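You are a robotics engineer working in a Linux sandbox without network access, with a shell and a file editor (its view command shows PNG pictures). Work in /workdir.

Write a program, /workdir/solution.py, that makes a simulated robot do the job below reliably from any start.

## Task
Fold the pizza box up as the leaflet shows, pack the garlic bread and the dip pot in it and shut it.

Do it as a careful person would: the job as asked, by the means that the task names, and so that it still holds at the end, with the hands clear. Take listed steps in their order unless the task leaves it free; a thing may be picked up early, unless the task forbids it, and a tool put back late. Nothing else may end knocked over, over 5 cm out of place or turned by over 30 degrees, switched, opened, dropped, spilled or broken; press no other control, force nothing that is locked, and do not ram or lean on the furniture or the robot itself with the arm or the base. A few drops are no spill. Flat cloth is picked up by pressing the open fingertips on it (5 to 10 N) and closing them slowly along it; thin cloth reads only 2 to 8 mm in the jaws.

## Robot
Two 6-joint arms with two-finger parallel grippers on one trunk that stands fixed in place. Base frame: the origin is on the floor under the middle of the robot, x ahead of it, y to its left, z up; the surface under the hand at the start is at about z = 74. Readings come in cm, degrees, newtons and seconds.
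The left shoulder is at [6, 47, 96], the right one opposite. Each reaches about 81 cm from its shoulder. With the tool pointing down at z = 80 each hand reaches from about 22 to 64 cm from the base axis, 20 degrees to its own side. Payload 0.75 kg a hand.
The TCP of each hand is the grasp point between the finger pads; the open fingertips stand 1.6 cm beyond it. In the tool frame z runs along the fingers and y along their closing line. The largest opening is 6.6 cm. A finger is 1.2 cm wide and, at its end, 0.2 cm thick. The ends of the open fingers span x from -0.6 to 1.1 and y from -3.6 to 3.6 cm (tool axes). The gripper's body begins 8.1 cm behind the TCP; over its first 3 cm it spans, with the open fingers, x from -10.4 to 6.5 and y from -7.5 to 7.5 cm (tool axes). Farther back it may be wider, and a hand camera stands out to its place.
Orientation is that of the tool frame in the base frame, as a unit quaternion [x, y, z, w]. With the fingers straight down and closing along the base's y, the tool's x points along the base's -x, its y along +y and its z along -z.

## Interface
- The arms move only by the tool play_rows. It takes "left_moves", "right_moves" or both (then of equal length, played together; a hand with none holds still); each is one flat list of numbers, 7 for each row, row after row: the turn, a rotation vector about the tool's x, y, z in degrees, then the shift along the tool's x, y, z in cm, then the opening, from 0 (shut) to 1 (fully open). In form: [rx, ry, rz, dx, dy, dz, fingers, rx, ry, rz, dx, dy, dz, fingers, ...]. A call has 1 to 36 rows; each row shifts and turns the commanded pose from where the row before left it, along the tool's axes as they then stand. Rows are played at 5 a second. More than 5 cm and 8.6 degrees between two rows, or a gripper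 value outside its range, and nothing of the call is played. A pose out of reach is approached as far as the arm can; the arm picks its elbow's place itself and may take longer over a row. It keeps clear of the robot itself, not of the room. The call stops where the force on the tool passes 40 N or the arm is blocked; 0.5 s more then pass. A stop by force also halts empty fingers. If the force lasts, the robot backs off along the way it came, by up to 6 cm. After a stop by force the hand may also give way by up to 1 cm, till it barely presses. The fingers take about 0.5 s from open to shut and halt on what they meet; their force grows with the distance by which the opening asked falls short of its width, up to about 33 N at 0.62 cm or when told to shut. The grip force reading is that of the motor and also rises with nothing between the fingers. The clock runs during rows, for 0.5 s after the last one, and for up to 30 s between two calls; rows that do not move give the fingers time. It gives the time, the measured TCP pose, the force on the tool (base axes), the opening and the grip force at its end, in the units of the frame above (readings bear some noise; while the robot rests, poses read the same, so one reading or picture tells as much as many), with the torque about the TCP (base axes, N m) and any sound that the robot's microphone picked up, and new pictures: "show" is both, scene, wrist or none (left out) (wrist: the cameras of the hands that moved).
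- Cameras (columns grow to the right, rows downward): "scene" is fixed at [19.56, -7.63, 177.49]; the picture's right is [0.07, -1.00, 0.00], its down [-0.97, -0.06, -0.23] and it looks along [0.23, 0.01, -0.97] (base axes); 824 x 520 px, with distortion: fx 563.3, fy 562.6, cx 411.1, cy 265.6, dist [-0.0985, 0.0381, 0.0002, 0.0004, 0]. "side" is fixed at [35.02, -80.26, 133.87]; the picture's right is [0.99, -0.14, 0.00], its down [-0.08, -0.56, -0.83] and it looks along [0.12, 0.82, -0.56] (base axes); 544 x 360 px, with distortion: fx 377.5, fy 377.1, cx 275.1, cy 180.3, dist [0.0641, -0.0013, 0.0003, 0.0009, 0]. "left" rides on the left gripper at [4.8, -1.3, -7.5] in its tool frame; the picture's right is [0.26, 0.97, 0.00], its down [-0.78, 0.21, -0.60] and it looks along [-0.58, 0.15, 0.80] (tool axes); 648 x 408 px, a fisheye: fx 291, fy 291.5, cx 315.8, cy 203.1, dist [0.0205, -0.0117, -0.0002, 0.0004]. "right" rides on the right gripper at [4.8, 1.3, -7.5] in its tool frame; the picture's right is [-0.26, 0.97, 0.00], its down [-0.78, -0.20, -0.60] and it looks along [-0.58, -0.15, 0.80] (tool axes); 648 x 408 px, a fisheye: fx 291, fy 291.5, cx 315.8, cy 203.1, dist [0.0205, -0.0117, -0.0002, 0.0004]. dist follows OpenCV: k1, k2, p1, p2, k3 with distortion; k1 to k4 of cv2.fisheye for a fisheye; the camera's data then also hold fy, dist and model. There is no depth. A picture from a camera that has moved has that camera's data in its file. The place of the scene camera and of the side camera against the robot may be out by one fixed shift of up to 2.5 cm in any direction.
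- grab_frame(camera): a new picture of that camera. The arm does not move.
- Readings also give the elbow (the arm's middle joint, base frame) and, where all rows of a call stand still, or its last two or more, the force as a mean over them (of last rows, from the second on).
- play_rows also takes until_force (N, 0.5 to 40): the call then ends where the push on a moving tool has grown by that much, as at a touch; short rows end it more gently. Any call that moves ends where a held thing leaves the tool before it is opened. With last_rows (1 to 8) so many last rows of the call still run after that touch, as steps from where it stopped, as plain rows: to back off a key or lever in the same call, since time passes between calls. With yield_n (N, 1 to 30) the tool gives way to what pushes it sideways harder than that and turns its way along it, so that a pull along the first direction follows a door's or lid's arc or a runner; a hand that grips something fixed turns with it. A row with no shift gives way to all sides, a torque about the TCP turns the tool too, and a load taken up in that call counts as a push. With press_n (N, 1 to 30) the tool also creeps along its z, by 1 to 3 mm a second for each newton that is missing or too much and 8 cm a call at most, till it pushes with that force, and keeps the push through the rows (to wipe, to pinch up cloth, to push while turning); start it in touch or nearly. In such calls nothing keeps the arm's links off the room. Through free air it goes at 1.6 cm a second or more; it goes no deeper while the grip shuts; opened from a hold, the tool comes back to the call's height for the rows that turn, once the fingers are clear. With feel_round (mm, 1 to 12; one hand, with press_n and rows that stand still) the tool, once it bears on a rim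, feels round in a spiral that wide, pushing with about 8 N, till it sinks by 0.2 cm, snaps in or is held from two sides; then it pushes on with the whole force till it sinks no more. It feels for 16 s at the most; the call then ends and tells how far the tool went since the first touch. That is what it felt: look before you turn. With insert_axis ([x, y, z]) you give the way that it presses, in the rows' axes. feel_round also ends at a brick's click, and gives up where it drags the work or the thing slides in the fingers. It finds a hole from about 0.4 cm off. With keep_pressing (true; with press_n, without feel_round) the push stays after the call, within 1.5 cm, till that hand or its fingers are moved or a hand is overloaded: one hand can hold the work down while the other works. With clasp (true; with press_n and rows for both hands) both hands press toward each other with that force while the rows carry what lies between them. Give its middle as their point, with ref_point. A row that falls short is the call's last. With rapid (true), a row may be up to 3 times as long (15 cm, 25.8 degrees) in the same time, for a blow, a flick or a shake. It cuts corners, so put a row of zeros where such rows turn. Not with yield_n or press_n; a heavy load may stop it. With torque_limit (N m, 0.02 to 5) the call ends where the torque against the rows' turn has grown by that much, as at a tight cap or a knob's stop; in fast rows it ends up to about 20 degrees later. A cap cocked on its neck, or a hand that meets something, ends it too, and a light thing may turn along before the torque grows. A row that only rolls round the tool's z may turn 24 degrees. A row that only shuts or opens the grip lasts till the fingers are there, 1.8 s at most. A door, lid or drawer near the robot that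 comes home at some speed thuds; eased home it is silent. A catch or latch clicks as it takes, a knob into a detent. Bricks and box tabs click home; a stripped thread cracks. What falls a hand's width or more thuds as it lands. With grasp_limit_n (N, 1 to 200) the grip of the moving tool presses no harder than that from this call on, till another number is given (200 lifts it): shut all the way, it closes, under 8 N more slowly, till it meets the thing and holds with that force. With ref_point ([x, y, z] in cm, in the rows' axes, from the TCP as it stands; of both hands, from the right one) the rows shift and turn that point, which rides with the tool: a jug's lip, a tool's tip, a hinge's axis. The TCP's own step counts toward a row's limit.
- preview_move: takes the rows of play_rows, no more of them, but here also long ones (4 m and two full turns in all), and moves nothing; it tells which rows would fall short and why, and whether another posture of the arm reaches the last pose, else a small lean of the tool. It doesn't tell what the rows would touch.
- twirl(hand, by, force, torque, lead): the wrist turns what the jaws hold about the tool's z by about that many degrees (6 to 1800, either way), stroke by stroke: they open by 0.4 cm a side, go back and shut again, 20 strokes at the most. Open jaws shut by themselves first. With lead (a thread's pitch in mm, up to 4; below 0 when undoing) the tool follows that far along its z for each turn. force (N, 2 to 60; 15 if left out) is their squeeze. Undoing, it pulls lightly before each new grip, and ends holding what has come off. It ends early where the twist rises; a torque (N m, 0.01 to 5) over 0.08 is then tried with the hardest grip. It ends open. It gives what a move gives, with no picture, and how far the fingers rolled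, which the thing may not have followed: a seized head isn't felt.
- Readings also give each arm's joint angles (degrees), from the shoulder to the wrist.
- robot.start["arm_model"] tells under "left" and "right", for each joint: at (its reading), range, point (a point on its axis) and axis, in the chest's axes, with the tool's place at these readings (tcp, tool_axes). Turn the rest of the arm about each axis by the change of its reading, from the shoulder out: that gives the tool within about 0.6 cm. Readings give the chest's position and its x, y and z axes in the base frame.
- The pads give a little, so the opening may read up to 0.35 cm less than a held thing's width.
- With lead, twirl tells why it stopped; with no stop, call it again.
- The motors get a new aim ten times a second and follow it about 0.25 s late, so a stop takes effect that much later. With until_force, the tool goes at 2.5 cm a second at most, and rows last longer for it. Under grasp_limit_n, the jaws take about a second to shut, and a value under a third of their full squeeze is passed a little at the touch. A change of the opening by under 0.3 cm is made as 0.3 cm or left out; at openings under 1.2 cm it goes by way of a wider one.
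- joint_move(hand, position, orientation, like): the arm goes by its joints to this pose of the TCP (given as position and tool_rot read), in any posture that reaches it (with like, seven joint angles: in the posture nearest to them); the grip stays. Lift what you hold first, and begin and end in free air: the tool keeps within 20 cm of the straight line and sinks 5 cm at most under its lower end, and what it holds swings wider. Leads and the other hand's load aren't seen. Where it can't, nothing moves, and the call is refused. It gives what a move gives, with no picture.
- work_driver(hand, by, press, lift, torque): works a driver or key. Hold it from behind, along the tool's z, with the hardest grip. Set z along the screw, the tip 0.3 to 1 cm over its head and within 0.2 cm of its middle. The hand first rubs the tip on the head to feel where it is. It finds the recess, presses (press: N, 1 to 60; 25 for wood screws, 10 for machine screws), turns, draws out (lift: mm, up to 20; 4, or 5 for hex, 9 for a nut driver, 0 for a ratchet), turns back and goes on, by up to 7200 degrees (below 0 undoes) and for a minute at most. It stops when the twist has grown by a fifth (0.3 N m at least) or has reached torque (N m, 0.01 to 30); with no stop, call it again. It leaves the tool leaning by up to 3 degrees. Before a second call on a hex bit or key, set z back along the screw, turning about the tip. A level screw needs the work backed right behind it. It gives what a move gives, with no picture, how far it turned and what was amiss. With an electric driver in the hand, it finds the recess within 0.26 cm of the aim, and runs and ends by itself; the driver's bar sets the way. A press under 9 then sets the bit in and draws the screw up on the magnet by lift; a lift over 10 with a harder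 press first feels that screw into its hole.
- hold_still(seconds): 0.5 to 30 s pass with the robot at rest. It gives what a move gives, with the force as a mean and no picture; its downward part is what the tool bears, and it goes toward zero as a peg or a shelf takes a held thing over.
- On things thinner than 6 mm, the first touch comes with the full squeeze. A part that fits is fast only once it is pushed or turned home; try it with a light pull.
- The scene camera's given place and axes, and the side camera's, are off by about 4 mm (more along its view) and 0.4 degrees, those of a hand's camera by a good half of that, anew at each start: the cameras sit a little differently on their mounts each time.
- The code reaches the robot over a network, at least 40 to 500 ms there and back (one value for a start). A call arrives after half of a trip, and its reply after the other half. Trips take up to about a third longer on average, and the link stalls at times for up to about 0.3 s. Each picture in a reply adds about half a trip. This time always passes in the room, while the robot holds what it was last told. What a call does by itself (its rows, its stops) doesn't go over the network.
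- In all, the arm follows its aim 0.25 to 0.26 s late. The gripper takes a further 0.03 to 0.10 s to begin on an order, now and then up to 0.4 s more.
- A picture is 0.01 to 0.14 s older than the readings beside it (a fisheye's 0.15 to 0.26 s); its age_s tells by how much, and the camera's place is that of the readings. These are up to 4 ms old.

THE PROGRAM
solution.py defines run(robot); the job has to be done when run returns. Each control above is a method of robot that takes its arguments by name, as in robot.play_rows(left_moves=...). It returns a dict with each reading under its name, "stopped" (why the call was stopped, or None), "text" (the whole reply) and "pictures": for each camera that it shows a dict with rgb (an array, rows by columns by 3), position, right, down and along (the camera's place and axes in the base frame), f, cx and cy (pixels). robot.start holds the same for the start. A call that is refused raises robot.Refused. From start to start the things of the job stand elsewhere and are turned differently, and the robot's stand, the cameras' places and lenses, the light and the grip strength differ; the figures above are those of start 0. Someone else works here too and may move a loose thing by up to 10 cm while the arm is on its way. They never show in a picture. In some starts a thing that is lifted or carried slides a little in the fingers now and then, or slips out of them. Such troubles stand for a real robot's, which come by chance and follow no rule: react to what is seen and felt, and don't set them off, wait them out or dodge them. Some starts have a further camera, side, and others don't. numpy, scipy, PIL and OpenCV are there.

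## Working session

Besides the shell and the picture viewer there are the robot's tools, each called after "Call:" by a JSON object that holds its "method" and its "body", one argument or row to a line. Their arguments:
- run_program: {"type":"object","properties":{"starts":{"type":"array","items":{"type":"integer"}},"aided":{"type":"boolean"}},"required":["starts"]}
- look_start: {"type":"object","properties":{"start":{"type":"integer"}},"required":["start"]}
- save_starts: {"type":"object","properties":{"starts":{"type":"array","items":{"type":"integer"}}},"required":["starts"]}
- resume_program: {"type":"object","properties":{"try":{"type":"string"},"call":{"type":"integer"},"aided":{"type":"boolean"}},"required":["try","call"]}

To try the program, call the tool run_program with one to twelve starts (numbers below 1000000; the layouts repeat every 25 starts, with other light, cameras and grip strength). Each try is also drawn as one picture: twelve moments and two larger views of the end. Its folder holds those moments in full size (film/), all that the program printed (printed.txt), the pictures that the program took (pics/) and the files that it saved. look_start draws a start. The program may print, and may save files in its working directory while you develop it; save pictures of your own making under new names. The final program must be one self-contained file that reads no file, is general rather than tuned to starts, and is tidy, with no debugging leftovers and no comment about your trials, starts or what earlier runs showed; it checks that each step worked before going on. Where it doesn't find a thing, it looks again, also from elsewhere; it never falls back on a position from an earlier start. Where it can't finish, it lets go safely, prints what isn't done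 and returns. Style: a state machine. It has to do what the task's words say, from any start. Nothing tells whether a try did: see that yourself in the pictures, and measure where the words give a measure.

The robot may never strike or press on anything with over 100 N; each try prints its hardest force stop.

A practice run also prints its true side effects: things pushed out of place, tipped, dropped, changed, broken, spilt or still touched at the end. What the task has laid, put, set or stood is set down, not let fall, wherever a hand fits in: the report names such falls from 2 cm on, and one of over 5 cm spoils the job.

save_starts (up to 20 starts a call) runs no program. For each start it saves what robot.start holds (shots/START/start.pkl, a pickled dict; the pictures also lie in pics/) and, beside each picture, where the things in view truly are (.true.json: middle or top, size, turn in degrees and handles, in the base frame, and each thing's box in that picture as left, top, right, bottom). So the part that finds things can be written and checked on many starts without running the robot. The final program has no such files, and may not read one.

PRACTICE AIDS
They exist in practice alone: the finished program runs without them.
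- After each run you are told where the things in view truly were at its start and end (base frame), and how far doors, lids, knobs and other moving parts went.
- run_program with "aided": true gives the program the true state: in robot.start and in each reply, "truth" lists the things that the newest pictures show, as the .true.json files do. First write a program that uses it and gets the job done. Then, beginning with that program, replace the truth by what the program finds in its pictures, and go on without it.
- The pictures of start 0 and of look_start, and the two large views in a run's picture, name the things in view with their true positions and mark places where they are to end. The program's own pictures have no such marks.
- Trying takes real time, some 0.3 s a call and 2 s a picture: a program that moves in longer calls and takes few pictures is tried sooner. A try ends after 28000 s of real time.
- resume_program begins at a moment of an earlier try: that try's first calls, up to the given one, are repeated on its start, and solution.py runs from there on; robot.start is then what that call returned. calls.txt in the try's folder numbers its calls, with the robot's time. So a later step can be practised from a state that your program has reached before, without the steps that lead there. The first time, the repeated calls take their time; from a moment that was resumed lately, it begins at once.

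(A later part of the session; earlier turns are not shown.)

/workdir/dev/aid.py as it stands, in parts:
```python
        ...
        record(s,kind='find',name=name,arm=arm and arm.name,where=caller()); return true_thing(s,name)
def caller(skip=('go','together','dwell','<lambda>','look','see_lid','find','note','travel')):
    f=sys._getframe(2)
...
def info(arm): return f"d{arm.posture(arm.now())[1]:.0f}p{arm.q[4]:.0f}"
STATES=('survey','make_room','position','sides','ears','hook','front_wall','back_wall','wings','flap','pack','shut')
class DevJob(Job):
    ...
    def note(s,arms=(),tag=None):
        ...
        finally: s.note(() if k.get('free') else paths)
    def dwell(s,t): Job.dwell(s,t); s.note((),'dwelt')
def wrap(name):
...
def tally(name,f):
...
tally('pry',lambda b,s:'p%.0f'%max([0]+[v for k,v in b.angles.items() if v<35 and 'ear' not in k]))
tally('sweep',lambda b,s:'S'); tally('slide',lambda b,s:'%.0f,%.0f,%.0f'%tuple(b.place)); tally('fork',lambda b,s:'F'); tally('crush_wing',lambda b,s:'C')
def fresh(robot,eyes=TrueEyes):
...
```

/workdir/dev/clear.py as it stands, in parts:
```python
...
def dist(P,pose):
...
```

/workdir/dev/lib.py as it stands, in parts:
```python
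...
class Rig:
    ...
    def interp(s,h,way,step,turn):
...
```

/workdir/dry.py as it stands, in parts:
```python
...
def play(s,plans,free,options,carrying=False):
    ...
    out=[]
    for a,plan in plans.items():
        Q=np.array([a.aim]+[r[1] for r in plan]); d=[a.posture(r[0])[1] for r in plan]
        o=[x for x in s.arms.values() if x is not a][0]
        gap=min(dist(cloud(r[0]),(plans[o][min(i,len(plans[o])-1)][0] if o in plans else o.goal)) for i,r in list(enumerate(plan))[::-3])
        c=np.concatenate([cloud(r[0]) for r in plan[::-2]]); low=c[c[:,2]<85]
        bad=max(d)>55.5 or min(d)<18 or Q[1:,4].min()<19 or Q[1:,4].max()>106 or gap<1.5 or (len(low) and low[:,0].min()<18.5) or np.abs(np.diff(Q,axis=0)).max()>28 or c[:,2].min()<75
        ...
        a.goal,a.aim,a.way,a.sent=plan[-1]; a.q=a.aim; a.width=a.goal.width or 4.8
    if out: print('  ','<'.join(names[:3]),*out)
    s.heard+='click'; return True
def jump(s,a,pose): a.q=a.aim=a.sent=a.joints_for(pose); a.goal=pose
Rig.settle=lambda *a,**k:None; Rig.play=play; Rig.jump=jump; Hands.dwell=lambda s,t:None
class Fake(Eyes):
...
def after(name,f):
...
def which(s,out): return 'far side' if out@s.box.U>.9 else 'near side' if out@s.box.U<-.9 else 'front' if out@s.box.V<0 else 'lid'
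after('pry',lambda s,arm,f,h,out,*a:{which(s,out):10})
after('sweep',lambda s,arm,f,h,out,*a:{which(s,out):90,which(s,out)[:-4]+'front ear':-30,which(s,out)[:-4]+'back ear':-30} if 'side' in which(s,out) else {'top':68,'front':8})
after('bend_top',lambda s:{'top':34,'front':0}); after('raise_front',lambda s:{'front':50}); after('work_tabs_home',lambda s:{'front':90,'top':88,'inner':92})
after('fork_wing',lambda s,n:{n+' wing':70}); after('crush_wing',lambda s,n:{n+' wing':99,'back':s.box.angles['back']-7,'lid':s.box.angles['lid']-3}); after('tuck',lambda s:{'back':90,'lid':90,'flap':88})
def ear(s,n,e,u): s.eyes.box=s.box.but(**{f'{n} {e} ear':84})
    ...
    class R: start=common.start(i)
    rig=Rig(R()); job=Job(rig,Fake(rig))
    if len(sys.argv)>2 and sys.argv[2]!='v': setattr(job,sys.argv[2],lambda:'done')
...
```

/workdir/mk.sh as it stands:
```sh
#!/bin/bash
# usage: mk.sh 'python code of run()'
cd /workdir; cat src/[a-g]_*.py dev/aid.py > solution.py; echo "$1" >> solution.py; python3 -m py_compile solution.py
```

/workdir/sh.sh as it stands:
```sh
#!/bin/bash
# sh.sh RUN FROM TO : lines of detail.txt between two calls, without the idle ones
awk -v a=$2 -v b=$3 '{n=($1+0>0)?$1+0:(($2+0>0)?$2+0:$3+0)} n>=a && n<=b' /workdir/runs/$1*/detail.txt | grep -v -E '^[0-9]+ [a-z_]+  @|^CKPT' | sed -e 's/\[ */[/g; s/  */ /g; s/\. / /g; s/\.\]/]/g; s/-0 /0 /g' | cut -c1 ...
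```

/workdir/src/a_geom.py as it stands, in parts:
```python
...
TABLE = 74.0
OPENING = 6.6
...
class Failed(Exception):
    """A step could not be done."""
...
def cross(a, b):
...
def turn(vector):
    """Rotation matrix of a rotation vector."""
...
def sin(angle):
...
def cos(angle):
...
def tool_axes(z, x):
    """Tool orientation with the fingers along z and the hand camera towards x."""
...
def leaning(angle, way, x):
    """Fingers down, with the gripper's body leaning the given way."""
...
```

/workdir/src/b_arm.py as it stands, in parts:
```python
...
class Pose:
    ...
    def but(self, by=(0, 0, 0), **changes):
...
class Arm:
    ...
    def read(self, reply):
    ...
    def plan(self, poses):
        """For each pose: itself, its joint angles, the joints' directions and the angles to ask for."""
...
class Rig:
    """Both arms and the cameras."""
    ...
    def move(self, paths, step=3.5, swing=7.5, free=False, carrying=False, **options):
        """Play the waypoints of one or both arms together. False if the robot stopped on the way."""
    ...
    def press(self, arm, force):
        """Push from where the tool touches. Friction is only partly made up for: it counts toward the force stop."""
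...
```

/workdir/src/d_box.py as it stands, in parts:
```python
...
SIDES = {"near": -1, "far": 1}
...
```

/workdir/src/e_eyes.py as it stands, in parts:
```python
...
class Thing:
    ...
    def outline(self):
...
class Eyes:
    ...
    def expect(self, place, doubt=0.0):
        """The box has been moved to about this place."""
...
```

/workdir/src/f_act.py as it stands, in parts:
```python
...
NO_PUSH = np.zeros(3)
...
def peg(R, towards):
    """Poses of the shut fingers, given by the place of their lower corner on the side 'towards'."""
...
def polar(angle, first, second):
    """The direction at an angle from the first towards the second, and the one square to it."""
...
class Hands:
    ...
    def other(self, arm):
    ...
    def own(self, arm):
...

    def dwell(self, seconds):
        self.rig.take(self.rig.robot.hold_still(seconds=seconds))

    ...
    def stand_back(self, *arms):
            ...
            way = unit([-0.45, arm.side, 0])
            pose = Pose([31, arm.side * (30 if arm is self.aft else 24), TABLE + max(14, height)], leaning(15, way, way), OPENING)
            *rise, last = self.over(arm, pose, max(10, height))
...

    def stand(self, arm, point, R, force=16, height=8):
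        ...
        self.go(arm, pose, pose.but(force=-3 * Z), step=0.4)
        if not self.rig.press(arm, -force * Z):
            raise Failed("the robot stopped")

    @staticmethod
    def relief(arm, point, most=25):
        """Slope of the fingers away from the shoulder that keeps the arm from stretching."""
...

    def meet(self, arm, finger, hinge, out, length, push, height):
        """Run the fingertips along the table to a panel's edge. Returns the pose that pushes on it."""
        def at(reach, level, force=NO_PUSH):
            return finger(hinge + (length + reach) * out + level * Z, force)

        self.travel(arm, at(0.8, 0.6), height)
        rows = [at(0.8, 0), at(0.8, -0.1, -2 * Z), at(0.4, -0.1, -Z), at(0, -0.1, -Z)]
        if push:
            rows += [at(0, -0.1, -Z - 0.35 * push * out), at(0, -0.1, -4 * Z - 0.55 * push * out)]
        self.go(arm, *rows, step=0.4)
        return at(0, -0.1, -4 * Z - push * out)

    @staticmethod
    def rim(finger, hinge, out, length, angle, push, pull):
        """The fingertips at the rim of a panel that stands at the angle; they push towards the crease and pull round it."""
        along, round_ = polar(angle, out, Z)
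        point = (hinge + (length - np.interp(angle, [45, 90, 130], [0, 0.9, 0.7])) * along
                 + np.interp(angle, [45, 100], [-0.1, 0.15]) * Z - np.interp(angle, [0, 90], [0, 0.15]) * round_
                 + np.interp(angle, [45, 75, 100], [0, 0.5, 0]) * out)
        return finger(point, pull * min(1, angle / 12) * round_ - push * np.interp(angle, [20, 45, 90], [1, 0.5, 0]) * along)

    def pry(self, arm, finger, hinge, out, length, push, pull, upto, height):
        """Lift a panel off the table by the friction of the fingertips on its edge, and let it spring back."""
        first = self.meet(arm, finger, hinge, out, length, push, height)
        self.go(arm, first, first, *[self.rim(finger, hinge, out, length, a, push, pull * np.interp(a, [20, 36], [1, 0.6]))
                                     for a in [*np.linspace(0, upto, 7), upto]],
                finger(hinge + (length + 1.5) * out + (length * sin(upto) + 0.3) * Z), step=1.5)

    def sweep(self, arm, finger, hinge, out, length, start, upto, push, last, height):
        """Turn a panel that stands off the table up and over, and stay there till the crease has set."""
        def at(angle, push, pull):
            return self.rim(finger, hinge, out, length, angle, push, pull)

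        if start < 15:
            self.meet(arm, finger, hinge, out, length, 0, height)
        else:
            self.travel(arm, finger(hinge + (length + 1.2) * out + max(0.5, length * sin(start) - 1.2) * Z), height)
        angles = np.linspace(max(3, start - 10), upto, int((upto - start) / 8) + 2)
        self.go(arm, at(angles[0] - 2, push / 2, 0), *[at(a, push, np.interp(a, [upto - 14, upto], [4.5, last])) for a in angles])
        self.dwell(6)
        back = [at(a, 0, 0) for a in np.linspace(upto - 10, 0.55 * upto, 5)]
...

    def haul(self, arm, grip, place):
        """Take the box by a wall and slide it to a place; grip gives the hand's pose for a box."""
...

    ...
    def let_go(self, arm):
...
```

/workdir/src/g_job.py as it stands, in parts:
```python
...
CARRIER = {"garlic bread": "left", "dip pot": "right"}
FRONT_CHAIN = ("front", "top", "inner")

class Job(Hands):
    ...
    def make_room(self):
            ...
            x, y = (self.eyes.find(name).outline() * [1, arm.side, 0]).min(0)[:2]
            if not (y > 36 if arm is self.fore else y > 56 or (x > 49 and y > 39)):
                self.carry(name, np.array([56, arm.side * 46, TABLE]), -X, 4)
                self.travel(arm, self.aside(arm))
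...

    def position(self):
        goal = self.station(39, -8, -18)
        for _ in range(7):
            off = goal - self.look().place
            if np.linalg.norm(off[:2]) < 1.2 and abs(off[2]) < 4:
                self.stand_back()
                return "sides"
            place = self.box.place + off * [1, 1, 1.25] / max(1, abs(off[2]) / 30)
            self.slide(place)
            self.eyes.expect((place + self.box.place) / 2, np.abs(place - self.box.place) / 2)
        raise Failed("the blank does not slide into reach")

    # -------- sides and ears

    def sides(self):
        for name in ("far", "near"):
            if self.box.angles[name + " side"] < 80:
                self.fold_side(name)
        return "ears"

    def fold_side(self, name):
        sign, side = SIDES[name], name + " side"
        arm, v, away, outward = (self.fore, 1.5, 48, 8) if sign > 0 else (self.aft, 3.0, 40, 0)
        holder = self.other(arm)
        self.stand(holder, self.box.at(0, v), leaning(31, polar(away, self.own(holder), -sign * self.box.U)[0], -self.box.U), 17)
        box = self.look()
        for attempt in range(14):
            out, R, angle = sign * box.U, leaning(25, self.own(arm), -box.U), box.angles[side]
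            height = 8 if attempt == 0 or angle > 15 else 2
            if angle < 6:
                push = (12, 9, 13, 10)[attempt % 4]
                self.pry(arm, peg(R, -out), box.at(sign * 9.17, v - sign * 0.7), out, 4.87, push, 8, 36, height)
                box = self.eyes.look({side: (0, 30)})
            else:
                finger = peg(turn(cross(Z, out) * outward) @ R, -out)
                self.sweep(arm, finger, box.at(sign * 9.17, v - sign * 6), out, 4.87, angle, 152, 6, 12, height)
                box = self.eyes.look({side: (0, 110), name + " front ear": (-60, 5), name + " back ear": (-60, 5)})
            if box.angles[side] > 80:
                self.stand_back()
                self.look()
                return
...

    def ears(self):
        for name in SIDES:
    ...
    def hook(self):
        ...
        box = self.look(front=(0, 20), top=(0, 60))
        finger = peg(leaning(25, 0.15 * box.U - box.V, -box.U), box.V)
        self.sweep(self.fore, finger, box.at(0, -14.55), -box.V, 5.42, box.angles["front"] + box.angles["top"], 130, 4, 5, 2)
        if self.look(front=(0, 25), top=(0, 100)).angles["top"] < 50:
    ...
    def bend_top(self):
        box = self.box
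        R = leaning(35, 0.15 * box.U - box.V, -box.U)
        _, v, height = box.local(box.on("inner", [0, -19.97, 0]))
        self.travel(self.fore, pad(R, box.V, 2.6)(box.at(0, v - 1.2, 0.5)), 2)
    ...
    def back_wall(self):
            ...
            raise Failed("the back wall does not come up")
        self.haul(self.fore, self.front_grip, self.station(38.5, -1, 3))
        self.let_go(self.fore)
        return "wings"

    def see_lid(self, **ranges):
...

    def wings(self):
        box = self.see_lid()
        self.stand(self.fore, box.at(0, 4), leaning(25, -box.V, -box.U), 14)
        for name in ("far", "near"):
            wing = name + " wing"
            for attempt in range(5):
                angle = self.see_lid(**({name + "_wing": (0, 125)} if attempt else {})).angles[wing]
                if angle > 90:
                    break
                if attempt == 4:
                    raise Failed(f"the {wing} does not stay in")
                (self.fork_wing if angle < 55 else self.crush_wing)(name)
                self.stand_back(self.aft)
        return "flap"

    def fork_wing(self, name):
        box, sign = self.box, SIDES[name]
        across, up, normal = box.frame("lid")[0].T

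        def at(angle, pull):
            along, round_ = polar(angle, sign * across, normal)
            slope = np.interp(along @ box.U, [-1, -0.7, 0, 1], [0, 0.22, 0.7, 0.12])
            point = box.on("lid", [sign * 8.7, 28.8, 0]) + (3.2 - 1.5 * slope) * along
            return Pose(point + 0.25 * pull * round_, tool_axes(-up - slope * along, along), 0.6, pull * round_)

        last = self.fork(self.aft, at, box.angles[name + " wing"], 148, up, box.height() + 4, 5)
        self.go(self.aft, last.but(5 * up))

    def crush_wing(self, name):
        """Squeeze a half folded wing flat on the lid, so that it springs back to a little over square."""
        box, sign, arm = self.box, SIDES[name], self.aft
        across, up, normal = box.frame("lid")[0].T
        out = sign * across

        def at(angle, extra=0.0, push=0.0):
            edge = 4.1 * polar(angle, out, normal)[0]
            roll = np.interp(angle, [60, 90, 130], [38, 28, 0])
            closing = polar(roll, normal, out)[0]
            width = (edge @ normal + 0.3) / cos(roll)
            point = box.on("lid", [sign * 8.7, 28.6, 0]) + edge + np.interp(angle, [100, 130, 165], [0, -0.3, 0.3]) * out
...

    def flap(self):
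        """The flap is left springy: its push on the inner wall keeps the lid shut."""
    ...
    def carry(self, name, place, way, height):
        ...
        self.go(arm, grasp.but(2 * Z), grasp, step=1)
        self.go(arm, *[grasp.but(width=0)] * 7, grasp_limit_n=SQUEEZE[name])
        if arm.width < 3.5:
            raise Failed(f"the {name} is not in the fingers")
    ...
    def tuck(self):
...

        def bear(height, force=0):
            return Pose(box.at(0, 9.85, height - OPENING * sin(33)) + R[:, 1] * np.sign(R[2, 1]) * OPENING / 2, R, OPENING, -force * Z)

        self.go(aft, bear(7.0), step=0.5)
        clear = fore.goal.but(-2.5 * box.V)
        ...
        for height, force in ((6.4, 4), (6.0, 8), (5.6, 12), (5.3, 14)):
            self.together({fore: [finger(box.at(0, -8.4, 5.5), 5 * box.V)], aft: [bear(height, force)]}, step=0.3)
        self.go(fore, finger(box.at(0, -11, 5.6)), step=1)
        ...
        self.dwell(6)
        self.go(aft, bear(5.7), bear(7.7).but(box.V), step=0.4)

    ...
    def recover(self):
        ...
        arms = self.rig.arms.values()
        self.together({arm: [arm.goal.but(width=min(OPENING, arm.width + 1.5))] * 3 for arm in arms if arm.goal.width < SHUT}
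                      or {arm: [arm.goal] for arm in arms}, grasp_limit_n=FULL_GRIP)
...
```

View /workdir/runs/099_start0/film.png

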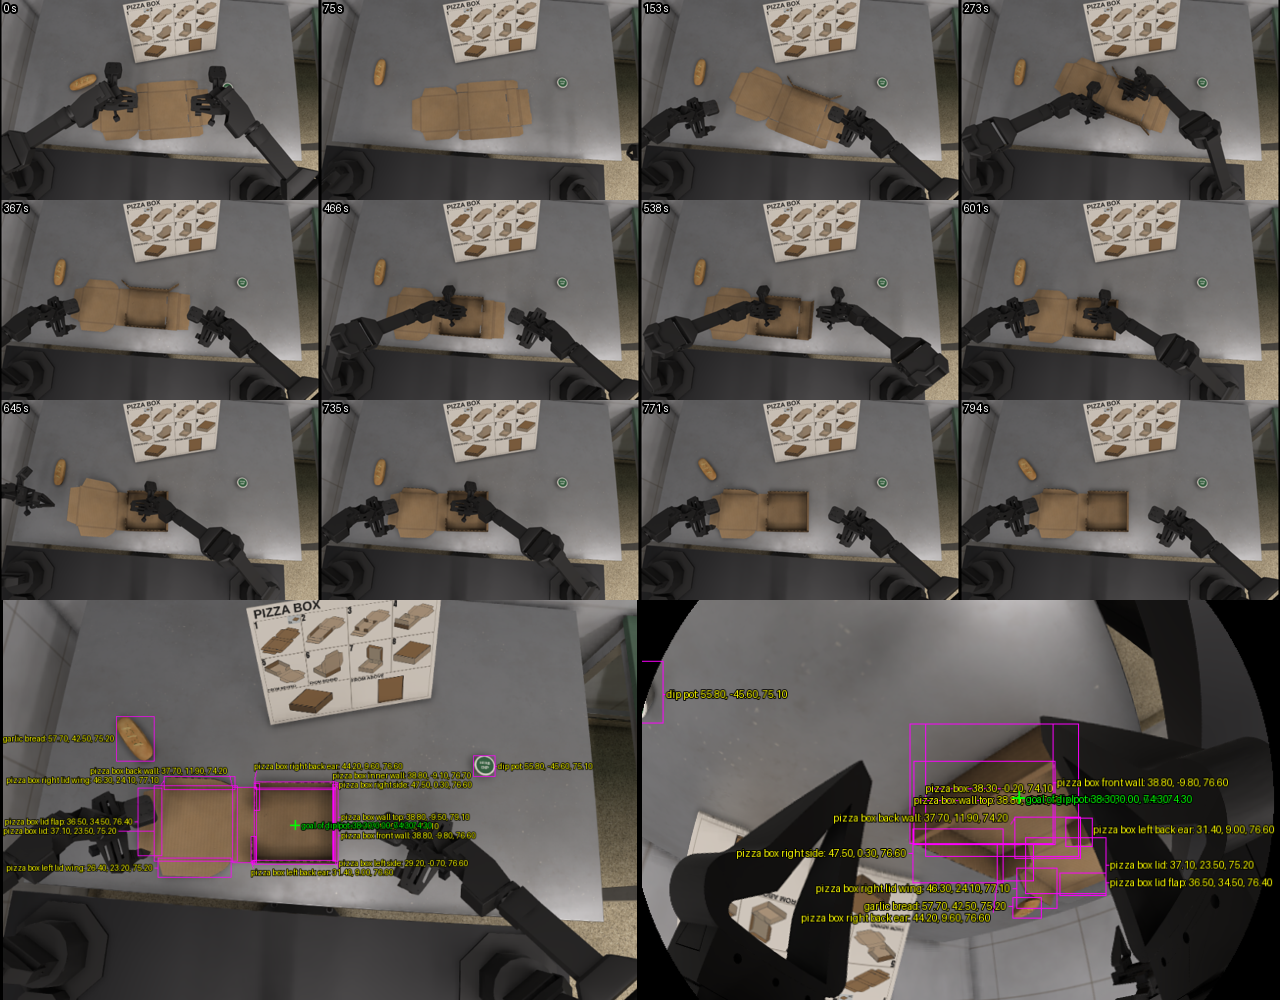

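```bash
cd /workdir && ./sh.sh 099_start0 67 200 | head -90
```

```text
69 stand l[0.3 0 0.2] F25 d53p27 @39.8,-8.9,-17
76 meet r[0.1 0.2 0 ] F12 d53p42 @39.9,-8.9,-17
77 pry r[-0.1 0 -0.3] F24 d54p47 fs=3 @39.8,-8.9,-17
83 meet r[0.2 0 0 ] F12 d53p41 @39.8,-8.9,-17
84 pry r[-0.2 -0.2 -0.2] F24 d53p46 fs=15 @39.8,-8.9,-17
90 meet r[0.2 0 0 ] F24 d51p48 @39.8,-8.9,-17
91 sweep r[0.3 0.1 0.4] F24 d45p39 fs=142 ffe=-13 fbe=-13 @39.8,-8.9,-17
92 dwelt fs=159 ffe=-73 fbe=-73 @39.8,-8.9,-17
93 sweep r[-0.2 0.1 0 ] F21 d50p50 fs=92 ffe=-39 fbe=-39 @39.8,-8.9,-17
104 stand r[0 0.1 0.2] F21 d50p50 @39.5,-8.3,-17
 STOP 111 stopped in row 5 (left hand): the force on the tool passed its limit at 40 N (the readings are from after the 
111 meet l[0 0 0] F11 d45p35 @39.5,-8.3,-17
112 recover l[0.1 -0.2 0.1] F8 d45p34 r[0.1 0.1 0.1] F1 d50p50 @39.5,-8.3,-17
113 recover l[0.1 -0.6 1.2] F16 d44p39 r[0.3 0.5 1.1] F21 d49p56 @39.5,-8.3,-17
120 stand r[0.1 0.2 0.2] F6 d50p50 @39.5,-8.3,-17
127 meet l[-0.2 -0.3 0.1] F19 d46p34 @39.5,-8.4,-17
128 pry l[0.5 -0.3 0.4] F17 d45p35 @40.1,-8.7,-17
134 meet l[-0.2 -0.3 0.2] F22 d46p35 @40.1,-8.7,-17
135 pry l[0.3 -0.3 0.6] F17 d45p36 @40.2,-8.8,-18
141 meet l[-0.2 -0.3 0.2] F29 d46p35 @40.2,-8.8,-18
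142 pry l[0.4 -0.3 0.7] F17 d45p37 @40.6,-8.9,-18
148 meet l[-0.3 -0.4 0.1] F20 d47p36 @40.6,-8.9,-18
149 pry l[0.2 -0.4 0.6] F17 d46p37 @40.7,-9.0,-18
155 meet l[-0.2 -0.4 0.1] F25 d47p36 @40.7,-9.0,-18
156 pry l[0.4 -0.3 0.7] F18 d46p38 @41.1,-9.2,-17
162 meet l[-0.5 -0.5 0.1] F16 d47p37 @41.1,-9.1,-17
163 pry l[0.2 -0.2 0.4] F18 d46p38 ns=11 @41.3,-9.2,-17
169 meet l[-0.7 -0.4 0.1] F29 d44p36 @41.3,-9.2,-17
 STOP 170 stopped in row 20 (left hand): the force on the tool passed its limit at 40 N (the readings are from after the
170 sweep l[0 0 0] F5 d51p50 ns=145 nfe=-24 nbe=-24 @41.3,-9.2,-17
171 recover l[0.1 0 0.1] F27 d51p50 r[0.1 -0.1 0 ] F4 d50p50 @41.4,-9.2,-17
172 recover l[0.5 -0.3 0.8] F20 d51p55 r[-0.1 0.5 0.2] F19 d50p55 ns=78 nfe=-8 nbe=-7 @44.3,-10.0,-18
179 stand r[-0.2 0.2 0.2] F20 d53p56 @44.4,-10.0,-18
186 sweep l[-0.1 -0.1 0.2] F36 d54p56 ns=148 nfe=-28 nbe=-28 @44.4,-10.0,-18
187 dwelt ns=153 nfe=-53 nbe=-47 @44.4,-10.0,-18
188 sweep l[0.3 0.1 0.5] F20 d48p47 ns=90 nfe=-28 nbe=-25 @44.4,-10.0,-18
199 haul r[0.1 0 -0.4] F4 d36p18 w0.2 @44.0,-10.6,-18
200 haul ns=89 @40.2,-6.0,-11
```

```bash
cd /workdir && ./sh.sh 099_start8 140 185 | head -30; echo; ./sh.sh 099_start0 373 425 | head -30; cat dev/clear.py; cat dev/y9.py | head -60
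```

```text
141 meet r[-0.5 -0.3 -0.4] F21 d48p37 @41.7,9.1,197
142 pry r[0.3 0 0 ] F20 d46p38 ns=20 @42.0,9.3,198
 STOP 148 stopped in row 19 (right hand): the force on the tool passed its limit at 40 N (the readings are from after th
148 sweep r[0 0 0] F4 d52p51 ns=146 nfe=-26 nbe=-26 @42.0,9.3,198
149 recover l[0.2 -0.1 0.1] F12 d50p50 r[0.3 -0.3 0.4] F13 d52p51 ns=142 nfe=-20 nbe=-20 @42.3,9.5,198
150 recover l[0.3 0.7 1.6] F22 d50p55 r[0.8 -0.5 1.8] F20 d51p55 ns=78 nfe=-9 nbe=-9 @45.6,10.5,200
157 stand l[-0.2 0.3 0.3] F9 d53p57 @45.6,10.5,200
164 sweep r[0.4 0.7 -1.4] F24 d56p58 @45.6,10.5,200
166 sweep r[0.6 -0.2 0.9] F22 d50p49 @45.6,10.5,200
172 sweep r[0.4 0.9 -1.5] F23 d56p58 @45.6,10.5,200
174 sweep r[0.5 -0.1 0.8] F21 d50p49 ns=72 @45.6,10.5,200
180 sweep r[0.5 1 -1.3] F24 d56p59 ns=77 @45.6,10.5,200
182 sweep r[0.3 0.1 0.7] F21 d49p49 ns=71 @45.6,10.5,200

375 stand r[-0.1 0 0.2] F17 d53p38 @34.5,4.7,-0
382 meet l[0.1 0 0 ] F22 d29p28 w3.3 @34.5,4.7,-0
383 pry l[-0.2 -0.2 -0.1] F12 d33p59 w3.2 lid=4 @34.5,4.6,-1
389 back_wall l[0.2 0.1 0.4] F14 d45p56 w2.1 back=80 lid=25 flap=3 nbe=89 @34.5,4.6,-1
390 dwelt back=83 lid=23 @34.5,4.6,-1
391 back_wall l[-0.1 -0.1 -0.1] F9 d33p69 w2.1 back=34 lid=8 flap=2 nbe=86 @34.5,4.6,-1
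397 haul r[-0.3 0 -0.5] F9 d47p43 w0.9 top=84 lid=6 @34.3,4.7,-1
398 haul inner=95 back=30 @38.2,-0.6,3
399 let_go r[-0.1 0 -0.2] F10 d47p52 w3.0 top=86 inner=93 @38.2,-0.4,3
405 stand r[-0.1 -0.1 0.1] F29 d53p42 @38.4,-0.2,3
 STOP 412 stopped in row 17 (left hand): the held thing left the tool; the commanded pose is now the measured one
413 fork l[0.1 0.3 0 ] F11 d35p51 w0.8 lid=0 flap=-14 fw=126 @38.2,0.0,4
415 fork l[0.1 -0.1 0.4] F14 d45p60 w2.4 back=27 lid=2 flap=1 fw=73 @38.2,0.0,4
416 fork_wing l[-0.2 0.1 0 ] F17 d44p65 w2.4 @38.2,0.0,4
423 crush_wing l[0.4 0.5 0.5] F16 d38p64 w5.6 back=9 lid=28 fw=65 @38.3,-0.3,3
424 crush_wing l[-0.5 -0.4 0 ] F5 d35p63 w1.0 back=20 lid=12 fw=73 @38.3,-0.3,3
# offline clearance helpers (exec after solution namespace)
def gboxes(w):
    b=[(-2,2,-7.7,7.7,-10,-7.3),(-3,3,-3.5,3.5,-19,-10),(2,6.5,-3,3,-10,-6.8),(-12,-2,-2.5,2.5,-14.5,-8.7)]
    for s in(1,-1):
        for z0,z1,x0,x1,t in((-3,-1,-1.7,1.9,2.1),(-7.3,-3,-3.3,2.6,3.1)):
            y=sorted([s*w/2,s*(w/2+t)]); b.append((x0,x1,*y,z0,z1))
    return np.array(b,float).reshape(-1,3,2)
def cloud(pose):
    P=[np.stack(np.meshgrid(*[np.linspace(a,c,max(2,int((c-a)/1.2)+2)) for a,c in b]),-1).reshape(-1,3) for b in gboxes(pose.width)]
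    return (np.concatenate(P)-TIP)@pose.R.T+pose.tip
def dist(P,pose):
    l=(P-pose.tip)@pose.R+TIP; b=gboxes(pose.width)
    return np.linalg.norm(np.maximum(np.maximum(b[None,:,:,0]-l[:,None],l[:,None]-b[None,:,:,1]),0),axis=2).min()
def ikq(a,pose): return a.kin.solve(pose.tip-pose.R@TIP,pose.R)
def panel_points(box,name):
    o=np.array(PANELS[name][3]); g=np.stack(np.meshgrid(np.linspace(o[:,0].min(),o[:,0].max(),14),np.linspace(o[:,1].min(),o[:,1].max(),14)),-1).reshape(-1,2)
    g=np.array([p for p in g if cv2.pointPolygonTest(o.astype(np.float32),(float(p[0]),float(p[1])),True)>-.05])
    return box.on(name,np.c_[g,0*g[:,0]])
def rep(a,pose,other=None,box=None):
    q=ikq(a,pose)
    if q is None: return 'NO IK'
    p,R,pts,ax=a.kin.chain(q); c=cloud(pose); low=c[c[:,2]<84.5]
    s=f"d{np.linalg.norm(p-20*R[:,2]-pts[1]):.0f} fr{q[3]:.0f} p{q[4]:.0f} r{q[5]:.0f} xmin{low[:,0].min() if len(low) else 99:.0f}"
    if other is not None: s+=f" gap{dist(c,other):.1f}"
    if box is not None: d,n=min((dist(panel_points(box,n),pose),n) for n in PANELS); s+=f" {n}:{d:.1f}"
    return s
class D6(D5):
    def shut(s):
        A,B=s.fore,s.aft; b=s.look(); V=b.V
        f=peg(leaning(50,-V,-b.U),V); s.travel(A,f(b.at(0,-10.6,3.3)),9); s.go(A,f(b.at(0,-9.9,3.3)),step=.4)
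        def P(back,lid,r,lean,w=SHUT,F=0):
            c=b.but(back=back,lid=lid); R,_=c.frame('lid'); p=c.on('lid',[0,14.55+r,-.15]); T=leaning(lean,V,-b.U); y=T[:,1]*np.sign(T[2,1])
            return Pose(p-.12*R[:,2]-y*(w/2+.1),T,w,F*R[:,2])
        a,l=b.angles['back'],b.angles['lid']; p=P(a,l,16.5,50).but(-1.6*Z)
        s.travel(B,p.but(5*V+1*Z),14); s.go(B,p)
        s.go(B,*[P(*w) for w in [(a+10,l,16,50),(55,5,16,48),(75,14,14,45),(85,25,9,45),(90,40,5.5,42,4),(90,55,5.2,40,6.6),(90,68,5.2,37,6.6)]],step=1.2); ckpt(s.job,'ajar')
        s.tuck()
    def tuck(s):
        A,B=s.fore,s.aft; b=s.look(); V=b.V
        def V_(h,F=0):
            T=leaning(33,V,-b.U); y=T[:,1]*np.sign(T[2,1]); return Pose(b.at(0,9.85,h-6.6*sin(33))+y*3.3,T,6.6,-F*Z)
        s.go(B,V_(7.0),step=.5)
        f=peg(leaning(22,-V,-b.U),V); s.go(A,A.goal.but(-2.5*V),*A.across(A.goal.but(-2.5*V),f(b.at(0,-13,6.2))),free=True); s.rig.settle(A)
        print('edge',s.look().local(s.box.on('flap',[0,37.02,0])))
        for v,F in ((-11,1),(-10,3),(-9,4),(-8.4,5)): s.go(A,f(b.at(0,v,6.2),F*V),step=.5); print('edge',s.look().local(s.box.on('flap',[0,37.02,0])))
        for h,F in ((6.4,4),(6.0,8),(5.6,12),(5.3,14)): s.together({A:[f(b.at(0,-8.4,5.5),5*V)],B:[V_(h,F)]},step=.3); print('edge',s.look().local(s.box.on('flap',[0,37.02,0])))
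        s.go(A,f(b.at(0,-11,5.6)),step=1)
        s.go(B,V_(5.2,14)); ckpt(s.job,'shut'); s.dwell(6); s.go(B,B.goal.but(.5*Z,force=NO_PUSH)); s.go(B,B.goal.but(2*Z+V),step=.4); s.go(B,B.goal.but(8*Z)); s.park(A,B,height=15); s.dwell(20)
def run(robot):
    job=load(robot,'096','wings'); d=D6(job); spy=d.spy; A,B=d.fore,d.aft
    try:
        d.flap(); d.park(A,B,height=16); b=d.look(); d.quiet=True
        yaw=d.thing('garlic bread')[1]; x=turn(Z*yaw)@X; x=x*np.sign(x@[-1,.3,0])
        d.pack(B,'garlic bread',x,0,3.3,-b.U,4); d.pack(A,'dip pot',-Y,0,-3.4,-b.V,8); ckpt(job,'packed'); d.quiet=False; d.shut()
    except Failed as e: print('FAILED',e)
    print(brief(d.look())); dumplog(); dump(spy)
```

```bash
cd /workdir && ./sh.sh 099_start4 15 46 | head -30; sed -n 20,32p runs/099_start4*/calls.txt | cut -c1-150
```

```text
25 carry l[-0.1 0.2 -0.1] F11 d33p32 @40.0,-22.9,29
26 carry l[0 0.2 -0.1] F9 d33p32 w5.2 @40.0,-22.9,29
 STOP 27 stopped in row 5 (left hand): the held thing left the tool; the commanded pose is now the measured one
28 recover l[0.3 -0.3 0.2] F10 d37p42 w3.4 @40.0,-22.9,29
29 recover l[0.4 -0.6 0.9] F9 d38p53 w3.4 r[0 -0.1 0.1] F9 d38p90 @40.0,-22.9,29
40 carry l[-0.2 0.3 -0.1] F5 d34p34 @40.0,-22.9,29
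41 carry l[-0.3 0.2 -0.1] F10 d34p33 w4.8 @40.0,-22.9,29
43 carry l[-0.4 0 0.2] F18 d50p56 w4.5 @40.0,-22.9,29
44 carry l[0.1 -0.1 0.1] F9 d51p66 w5.7 @40.0,-22.9,29
20 28.0 s play_rows
21 28.1 s grab_frame
22 28.2 s grab_frame
23 32.4 s play_rows
24 32.4 s grab_frame
25 34.1 s play_rows
26 37.9 s play_rows
27 40.6 s play_rows
28 41.8 s play_rows
29 42.8 s play_rows
30 46.9 s play_rows
31 46.9 s grab_frame
32 47.1 s grab_frame
```

```bash
cd /workdir && cp -r src src_old2 && python3 - <<'E'
import re
p='src/f_act.py'; s=open(p).read()
s=s.replace('''    def dwell(self, seconds):''','''    def strive(self, arm, *poses, **options):
        """A move that may end at the force stop; the other hand then takes up its hold again."""
        holder = self.other(arm)
        hold = holder.goal.force
        return self.rig.move({arm: list(poses)}, **options) or not self.bear(holder, hold)

    def bear(self, arm, force):
        if not self.rig.press(arm, force):
            raise Failed("the robot stopped")
        return True

    def dwell(self, seconds):''')
s=s.replace('''        if not self.rig.press(arm, -force * Z):
            raise Failed("the robot stopped")

    @staticmethod
    def relief''','''        self.bear(arm, -force * Z)

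    @staticmethod
    def relief''')
s=s.replace("leaning(15, way, way), OPENING)","leaning(32, way, way), OPENING)")
a=s.index("    def meet("); b=s.index("    def haul(")
s=s[:a]+'''    def meet(self, arm, finger, hinge, out, length, push, height):
        """Run the fingertips along the table to a panel's edge. Returns the pose that pushes on it, if it got there."""
        def at(reach, level, force=NO_PUSH):
            return finger(hinge + (length + reach) * out + level * Z, force)

        self.travel(arm, at(0.8, 0.6), height)
        rows = [at(0.8, 0), at(0.8, -0.1, -2 * Z), at(0.4, -0.1, -Z), at(0, -0.1, -Z)]
        if push:
            rows += [at(0, -0.1, -Z - 0.35 * push * out), at(0, -0.1, -4 * Z - 0.55 * push * out)]
        return self.strive(arm, *rows, step=0.4) and at(0, -0.1, -4 * Z - push * out)

    @staticmethod
    def rim(finger, hinge, out, length, angle, push, pull):
        """The fingertips at the rim of a panel that stands at the angle; they push towards the crease and pull round it."""
        along, round_ = polar(angle, out, Z)
        point = (hinge + (length - np.interp(angle, [45, 90, 130, 155], [0, 0.9, 0.8, 1.1])) * along
                 + np.interp(angle, [45, 100], [-0.1, 0.15]) * Z - np.interp(angle, [0, 90], [0, 0.15]) * round_
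                 + np.interp(angle, [45, 75, 100], [0, 0.5, 0]) * out)
        return finger(point, pull * min(1, angle / 12) * round_ - push * np.interp(angle, [20, 45, 90], [1, 0.5, 0]) * along)

    def pry(self, arm, finger, hinge, out, length, push, pull, upto, height):
        """Lift a panel off the table by the friction of the fingertips on its edge, and let it spring back."""
        first = self.meet(arm, finger, hinge, out, length, push, height)
        lift = [self.rim(finger, hinge, out, length, a, push, pull * np.interp(a, [20, 36], [1, 0.6]))
                for a in [*np.linspace(0, upto, 7), upto]]
        clear = finger(hinge + (length + 1.5) * out + (length * sin(upto) + 0.3) * Z)
        if not (first and self.strive(arm, first, first, *lift, clear, step=1.5)):
            self.go(arm, arm.goal.but(out), clear)

    def sweep(self, arm, R, hinge, out, length, start, upto, push, last, height, heel=0):
        """Turn a panel that stands off the table up and over, and stay there till the crease has set.

        Towards the end the hand heels back by that angle, which spares it the joints' friction of reaching out."""
        finger = peg(R, -out)
        reach = length - np.interp(start, [30, 60], [0, 0.8])

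        def at(angle, push, pull):
            heeled = turn(cross(Z, out) * np.interp(angle, [100, upto], [0, heel])) @ R
            return self.rim(peg(heeled, -out), hinge, out, reach, angle, push, pull)

        if start < 15:
            self.meet(arm, finger, hinge, out, length, 0, height)
        else:
            self.travel(arm, finger(hinge + (length * max(0, cos(start)) + 1.5) * out + max(0.5, reach * sin(start) - 1.2) * Z), height)
        angles = np.linspace(max(3, start - 10), upto, int((upto - start) / 8) + 2)
        rows = [at(angles[0] - 2, push / 2, 0), *[at(a, push, np.interp(a, [upto - 14, upto], [4.5, last])) for a in angles]]
        if not self.strive(arm, *rows):
            upto = min(angles, key=lambda a: np.linalg.norm(at(a, 0, 0).tip - arm.goal.tip))
        self.dwell(6)
        back = [at(a, 0, 0) for a in np.linspace(upto - 10, 0.55 * upto, 5)]
        self.go(arm, *back, back[-1].but(2.5 * out + 0.5 * Z), step=1.2)

'''+s[b:]
open(p,'w').write(s)

p='src/g_job.py'; s=open(p).read()
a=s.index("    def position(self):"); b=s.index("    def ears(self):")
s=s[:a]+'''    def position(self):
        self.slide_to(self.station(39, -8, -18), 1.2)
        return "sides"

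    def slide_to(self, goal, within):
        for attempt in range(7):
            off = goal - self.look().place
            if np.linalg.norm(off[:2]) < within and abs(off[2]) < 4:
                if attempt:
                    self.stand_back()
                return
            place = self.box.place + off * [1, 1, 1.25] / max(1, abs(off[2]) / 30)
            self.slide(place)
            self.eyes.expect((place + self.box.place) / 2, np.abs(place - self.box.place) / 2)
        raise Failed("the blank does not slide into reach")

    # -------- sides and ears

    def sides(self):
        for name in ("far", "near"):
            for attempt in range(7):
                if self.box.angles[name + " side"] > 80:
                    break
                if attempt == 6:
                    raise Failed(f"the {name} side does not come up")
                self.slide_to(self.station(39, -8, -18), 2)
                self.fold_side(name)
        return "ears"

    def hold_for(self, sign, v):
        """Hold the card down beside a crease that runs along the box. Returns the hand that is to fold it, and its axes."""
        arm, away = (self.fore, 48) if sign > 0 else (self.aft, 40)
        holder, box = self.other(arm), self.box
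        self.stand(holder, box.at(0, v), leaning(31, polar(away, self.own(holder), -sign * box.U)[0], -box.U), 17)
        return arm, leaning(25, self.own(arm), -box.U)

    def fold_over(self, arm, R, sign, hinge, length, start, upto, height):
        out = sign * self.box.U
        if sign > 0:
            self.sweep(arm, turn(cross(Z, out) * 8) @ R, hinge, out, length, start, upto, 6, 10, height)
        else:
            self.sweep(arm, R, hinge, out, length, start, upto, 6, 10, height, heel=14)

    def fold_side(self, name):
        sign, side = SIDES[name], name + " side"
        v, height = 1.5 if sign > 0 else 3.0, 8
        arm, R = self.hold_for(sign, v)
        box = self.look()
        for push, pull in PRIES[name]:
            if box.angles[side] < 6:
                out = sign * box.U
                self.bear(self.other(arm), BRACE[name] * out - 17 * Z)
                self.pry(arm, peg(R, -out), box.at(sign * 9.17, v - sign * 0.7), out, 4.87, push, pull, 36, height)
                box, height = self.eyes.look({side: (0, 30)}), 2
        if box.angles[side] >= 6:
            self.fold_over(arm, R, sign, box.at(sign * 9.17, v - sign * 6), 4.87, box.angles[side], 154, 8 if box.angles[side] > 15 else height)
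        self.stand_back()
        self.eyes.look({side: (0, 110), name + " front ear": (-60, 5), name + " back ear": (-60, 5)})

'''+s[b:]
s=s.replace('''FRONT_CHAIN = (''','''PRIES = {"far": ((12, 8), (10, 8), (13, 8), (9, 8)), "near": ((12, 4), (10, 6), (12, 2), (9, 4))}
BRACE = {"far": 0, "near": 5}
FRONT_CHAIN = (''')
s=s.replace('''        finger = peg(leaning(25, 0.15 * box.U - box.V, -box.U), box.V)
        self.sweep(self.fore, finger, box.at''','''        R = leaning(25, 0.15 * box.U - box.V, -box.U)
        self.sweep(self.fore, R, box.at''')
s=s.replace("if not (y > 36 if arm is self.fore else y > 56 or (x > 49 and y > 39)):","if not (y > (48 if arm is self.fore else 56) or (x > 49 and y > (36 if arm is self.fore else 43))):")
s=s.replace("np.array([56, arm.side * 46, TABLE])","np.array([57, arm.side * 49, TABLE])")
s=s.replace('''        box = self.box
        self.stand(self.fore, box.at(0, 2), leaning(25, -box.V, -box.U), 14)
        self.loosen(''','''        """Raise the back wall and the lid. That is done again after the wings, which are creased on the table."""
        box = self.box
        self.stand(self.fore, box.at(0, 2), leaning(25, -box.V, -box.U), 14)
        self.loosen(''')
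s=s.replace('''        self.haul(self.fore, self.front_grip, self.station(38.5, -1, 3))
        self.let_go(self.fore)
        return "wings"
''','''        self.haul(self.fore, self.front_grip, self.station(38.5, -1, 3))
        self.let_go(self.fore)
        return "flap" if min(angles[name + " wing"] for name in SIDES) > WING_IN else "wings"
''')
s=s.replace('''BRACE = ''','''WING_IN = 87
BRACE = ''')
a=s.index("    def wings(self):"); b=s.index("    def fork_wing(self")
s=s[:a]+'''    def wings(self):
        """Start the wings' creases while the lid is up."""
        box = self.see_lid()
        self.stand(self.fore, box.at(0, 4), leaning(25, -box.V, -box.U), 14)
        for name in ("far", "near"):
            for attempt in range(4):
                if self.see_lid(**({name + "_wing": (0, 90)} if attempt else {})).angles[name + " wing"] > 20:
                    break
                if attempt == 3:
                    raise Failed(f"the {name} wing does not take its crease")
                self.fork_wing(name)
                self.stand_back(self.aft)
        self.stand(self.aft, self.box.at(0, 23), tool_axes(-Z, self.box.V), 8, self.box.height() + 4)
        self.dwell(4)
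        self.stand_back()
        self.look(back=(0, 25), lid=(-10, 10))
        return "crease_wings"

    def crease_wings(self):
        """Turn the wings right over on the table, so that they spring back to a little over square."""
        for name in ("far", "near"):
            sign, wing = SIDES[name], name + " wing"
            for upto in (166, 170, 174, None):
                if self.box.angles[wing] > WING_IN + 3 * bool(upto):
                    break
                if not upto:
                    raise Failed(f"the {wing} does not stay in")
                self.haul(self.fore, self.front_grip, self.station(34.5, -30, -12))
                self.let_go(self.fore)
                arm, R = self.hold_for(sign, 27 if sign > 0 else 22.5)
                box = self.look(back=(-3, 15), lid=(-10, 10))
                self.fold_over(arm, R, sign, box.at(sign * 8.7, 21.5 if sign > 0 else 28), 4.14, box.angles[wing], upto, 8)
                self.stand_back()
                self.eyes.look({wing: (20, 125), "back": (-3, 15), "lid": (-10, 10)})
        self.haul(self.fore, self.front_grip, self.station(35.5, 2.5, 0))
        self.let_go(self.fore)
        return "back_wall"

'''+s[b:]
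s=s.replace('box.angles[name + " wing"], 148, up, box.height() + 4, 5)','box.angles[name + " wing"], 105, up, box.height() + 4, 2)')
a=s.index("    def crush_wing(self"); b=s.index("    def flap(self")
s=s[:a]+s[b:]
s=s.replace('''        self.go(arm, *[grasp.but(width=0)] * 7, grasp_limit_n=SQUEEZE[name])
''','''        for _ in range(6):
            before = arm.width
            self.go(arm, *[grasp.but(width=0)] * 3, grasp_limit_n=SQUEEZE[name])
            if before - arm.width < 0.12 and arm.width < 6:
                break
''')
s=s.replace('''        def bear(height, force=0):''','''        def lean_on(height, force=0):''').replace("self.go(aft, bear(","self.go(aft, lean_on(").replace("aft: [bear(","aft: [lean_on(").replace("), bear(7.7)","), lean_on(7.7)")
s=s.replace("arm.goal.but(width=min(OPENING, arm.width + 1.5))","arm.goal.but(width=OPENING if arm.width > 3 else arm.width + 2.5)")
open(p,'w').write(s)
p='dev/aid.py'; s=open(p).read()
s=s.replace("'wings','flap'","'wings','crease_wings','flap'").replace("; tally('crush_wing',lambda b,s:'C')","")
s=s.replace("'travel')):","'travel','strive')):")
s=s.replace('''    def dwell(s,t):''','''    def strive(s,arm,*a,**k):
        ok=Job.strive(s,arm,*a,**k); s.note((arm,s.other(arm)))
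        if not ok: s.tries.append('!')
        return ok
    def dwell(s,t):''')
s=s.replace("tally('sweep',lambda b,s:'S')","tally('sweep',lambda b,s:'S')")
open(p,'w').write(s)
p='dry.py'; s=open(p).read()
s=s.replace("after('fork_wing',lambda s,n:{n+' wing':70}); after('crush_wing',lambda s,n:{n+' wing':99,'back':s.box.angles['back']-7,'lid':s.box.angles['lid']-3});","after('fork_wing',lambda s,n:{n+' wing':48}); after('stand',lambda s,arm,p,R,f=0,*a:{'back':4,'lid':0} if f==8 else {});")
s=s.replace("after('sweep',lambda s,arm,f,h,out,*a:{which","after('sweep',lambda s,arm,f,h,out,L,*a:{which(s,out)[:-4]+'wing':99} if L<4.5 else {which")
s=s.replace("Rig.settle=","Rig.press=lambda *a:True; Rig.settle=")
s=s.replace("    if out: print(","""    for a,plan in plans.items():
        if 'carry' not in str(names) and hasattr(EYES[0],'things'):
            g=min(dist(t.outline()+2*Z,r[0]) for t in EYES[0].things.values() for r in plan[::-2])
            if g<3: out.append(f'{a.name} THING {g:.1f}')
    if out: print(""").replace("rig=Rig(R()); job=Job(rig,Fake(rig))","rig=Rig(R()); job=Job(rig,Fake(rig)); EYES=[job.eyes]")
open(p,'w').write(s)
E
python3 dry.py 0 2>&1 | cut -c1-170 | awk '!s[$1]++' | head -50
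```

```text
START 0
   travel:84<haul:187<fold_ear:112 r d26-36 p16-27 r-67..-29 dq7 gap29.9 xmin20 zmin78
   haul:188<fold_ear:112<h:38 r d35-35 p16-16 r-38..-38 dq0 gap29.9 xmin20 zmin78
   haul:189<fold_ear:112<h:38 r d35-37 p16-21 r-54..-38 dq5 gap29.4 xmin20 zmin78
   fork:210<h:38<fold_ear:121 l d46-51 p36-59 r-17..156 dq7 gap0.0 xmin25 zmin79
   fork:214<h:38<fold_ear:121 l d48-51 p36-55 r-10..60 dq9 gap0.8 xmin26 zmin79
   fold_ear:122<h:38<ears:104 l d51-51 p58-61 r59..59 dq3 gap0.3 xmin35 zmin84
   let_go:202<fold_ear:123<h:38 r d37-38 p21-30 r-54..-44 dq6 gap0.2 xmin21 zmin78
   travel:84<fork:209<h:38 l d24-55 p34-71 r-87..-81 dq13 gap0.5 xmin42 zmin84
   fork:210<h:38<flap:353 l d32-51 p52-110 r-29..55 dq9 gap12.6 xmin99 zmin89
   carry:400<h:38<pack:411 l d48-58 p45-86 r-34..-3 dq10 gap8.3 xmin28 zmin79
   stand_back:100<pack:412 l d29-58 p52-88 r-62..-30 dq19 gap7.7 xmin99 zmin88
```

```bash
cd /workdir && python3 dry.py 8,4,1 2>&1 | grep -E 'START|THING|:[ ]the|Error' | cut -c1-170 | head; ./mk.sh 'def run(robot):
    global PICS; PICS=False
    fresh(robot).run()'
```

```text
START 8
START 4
START 1
```

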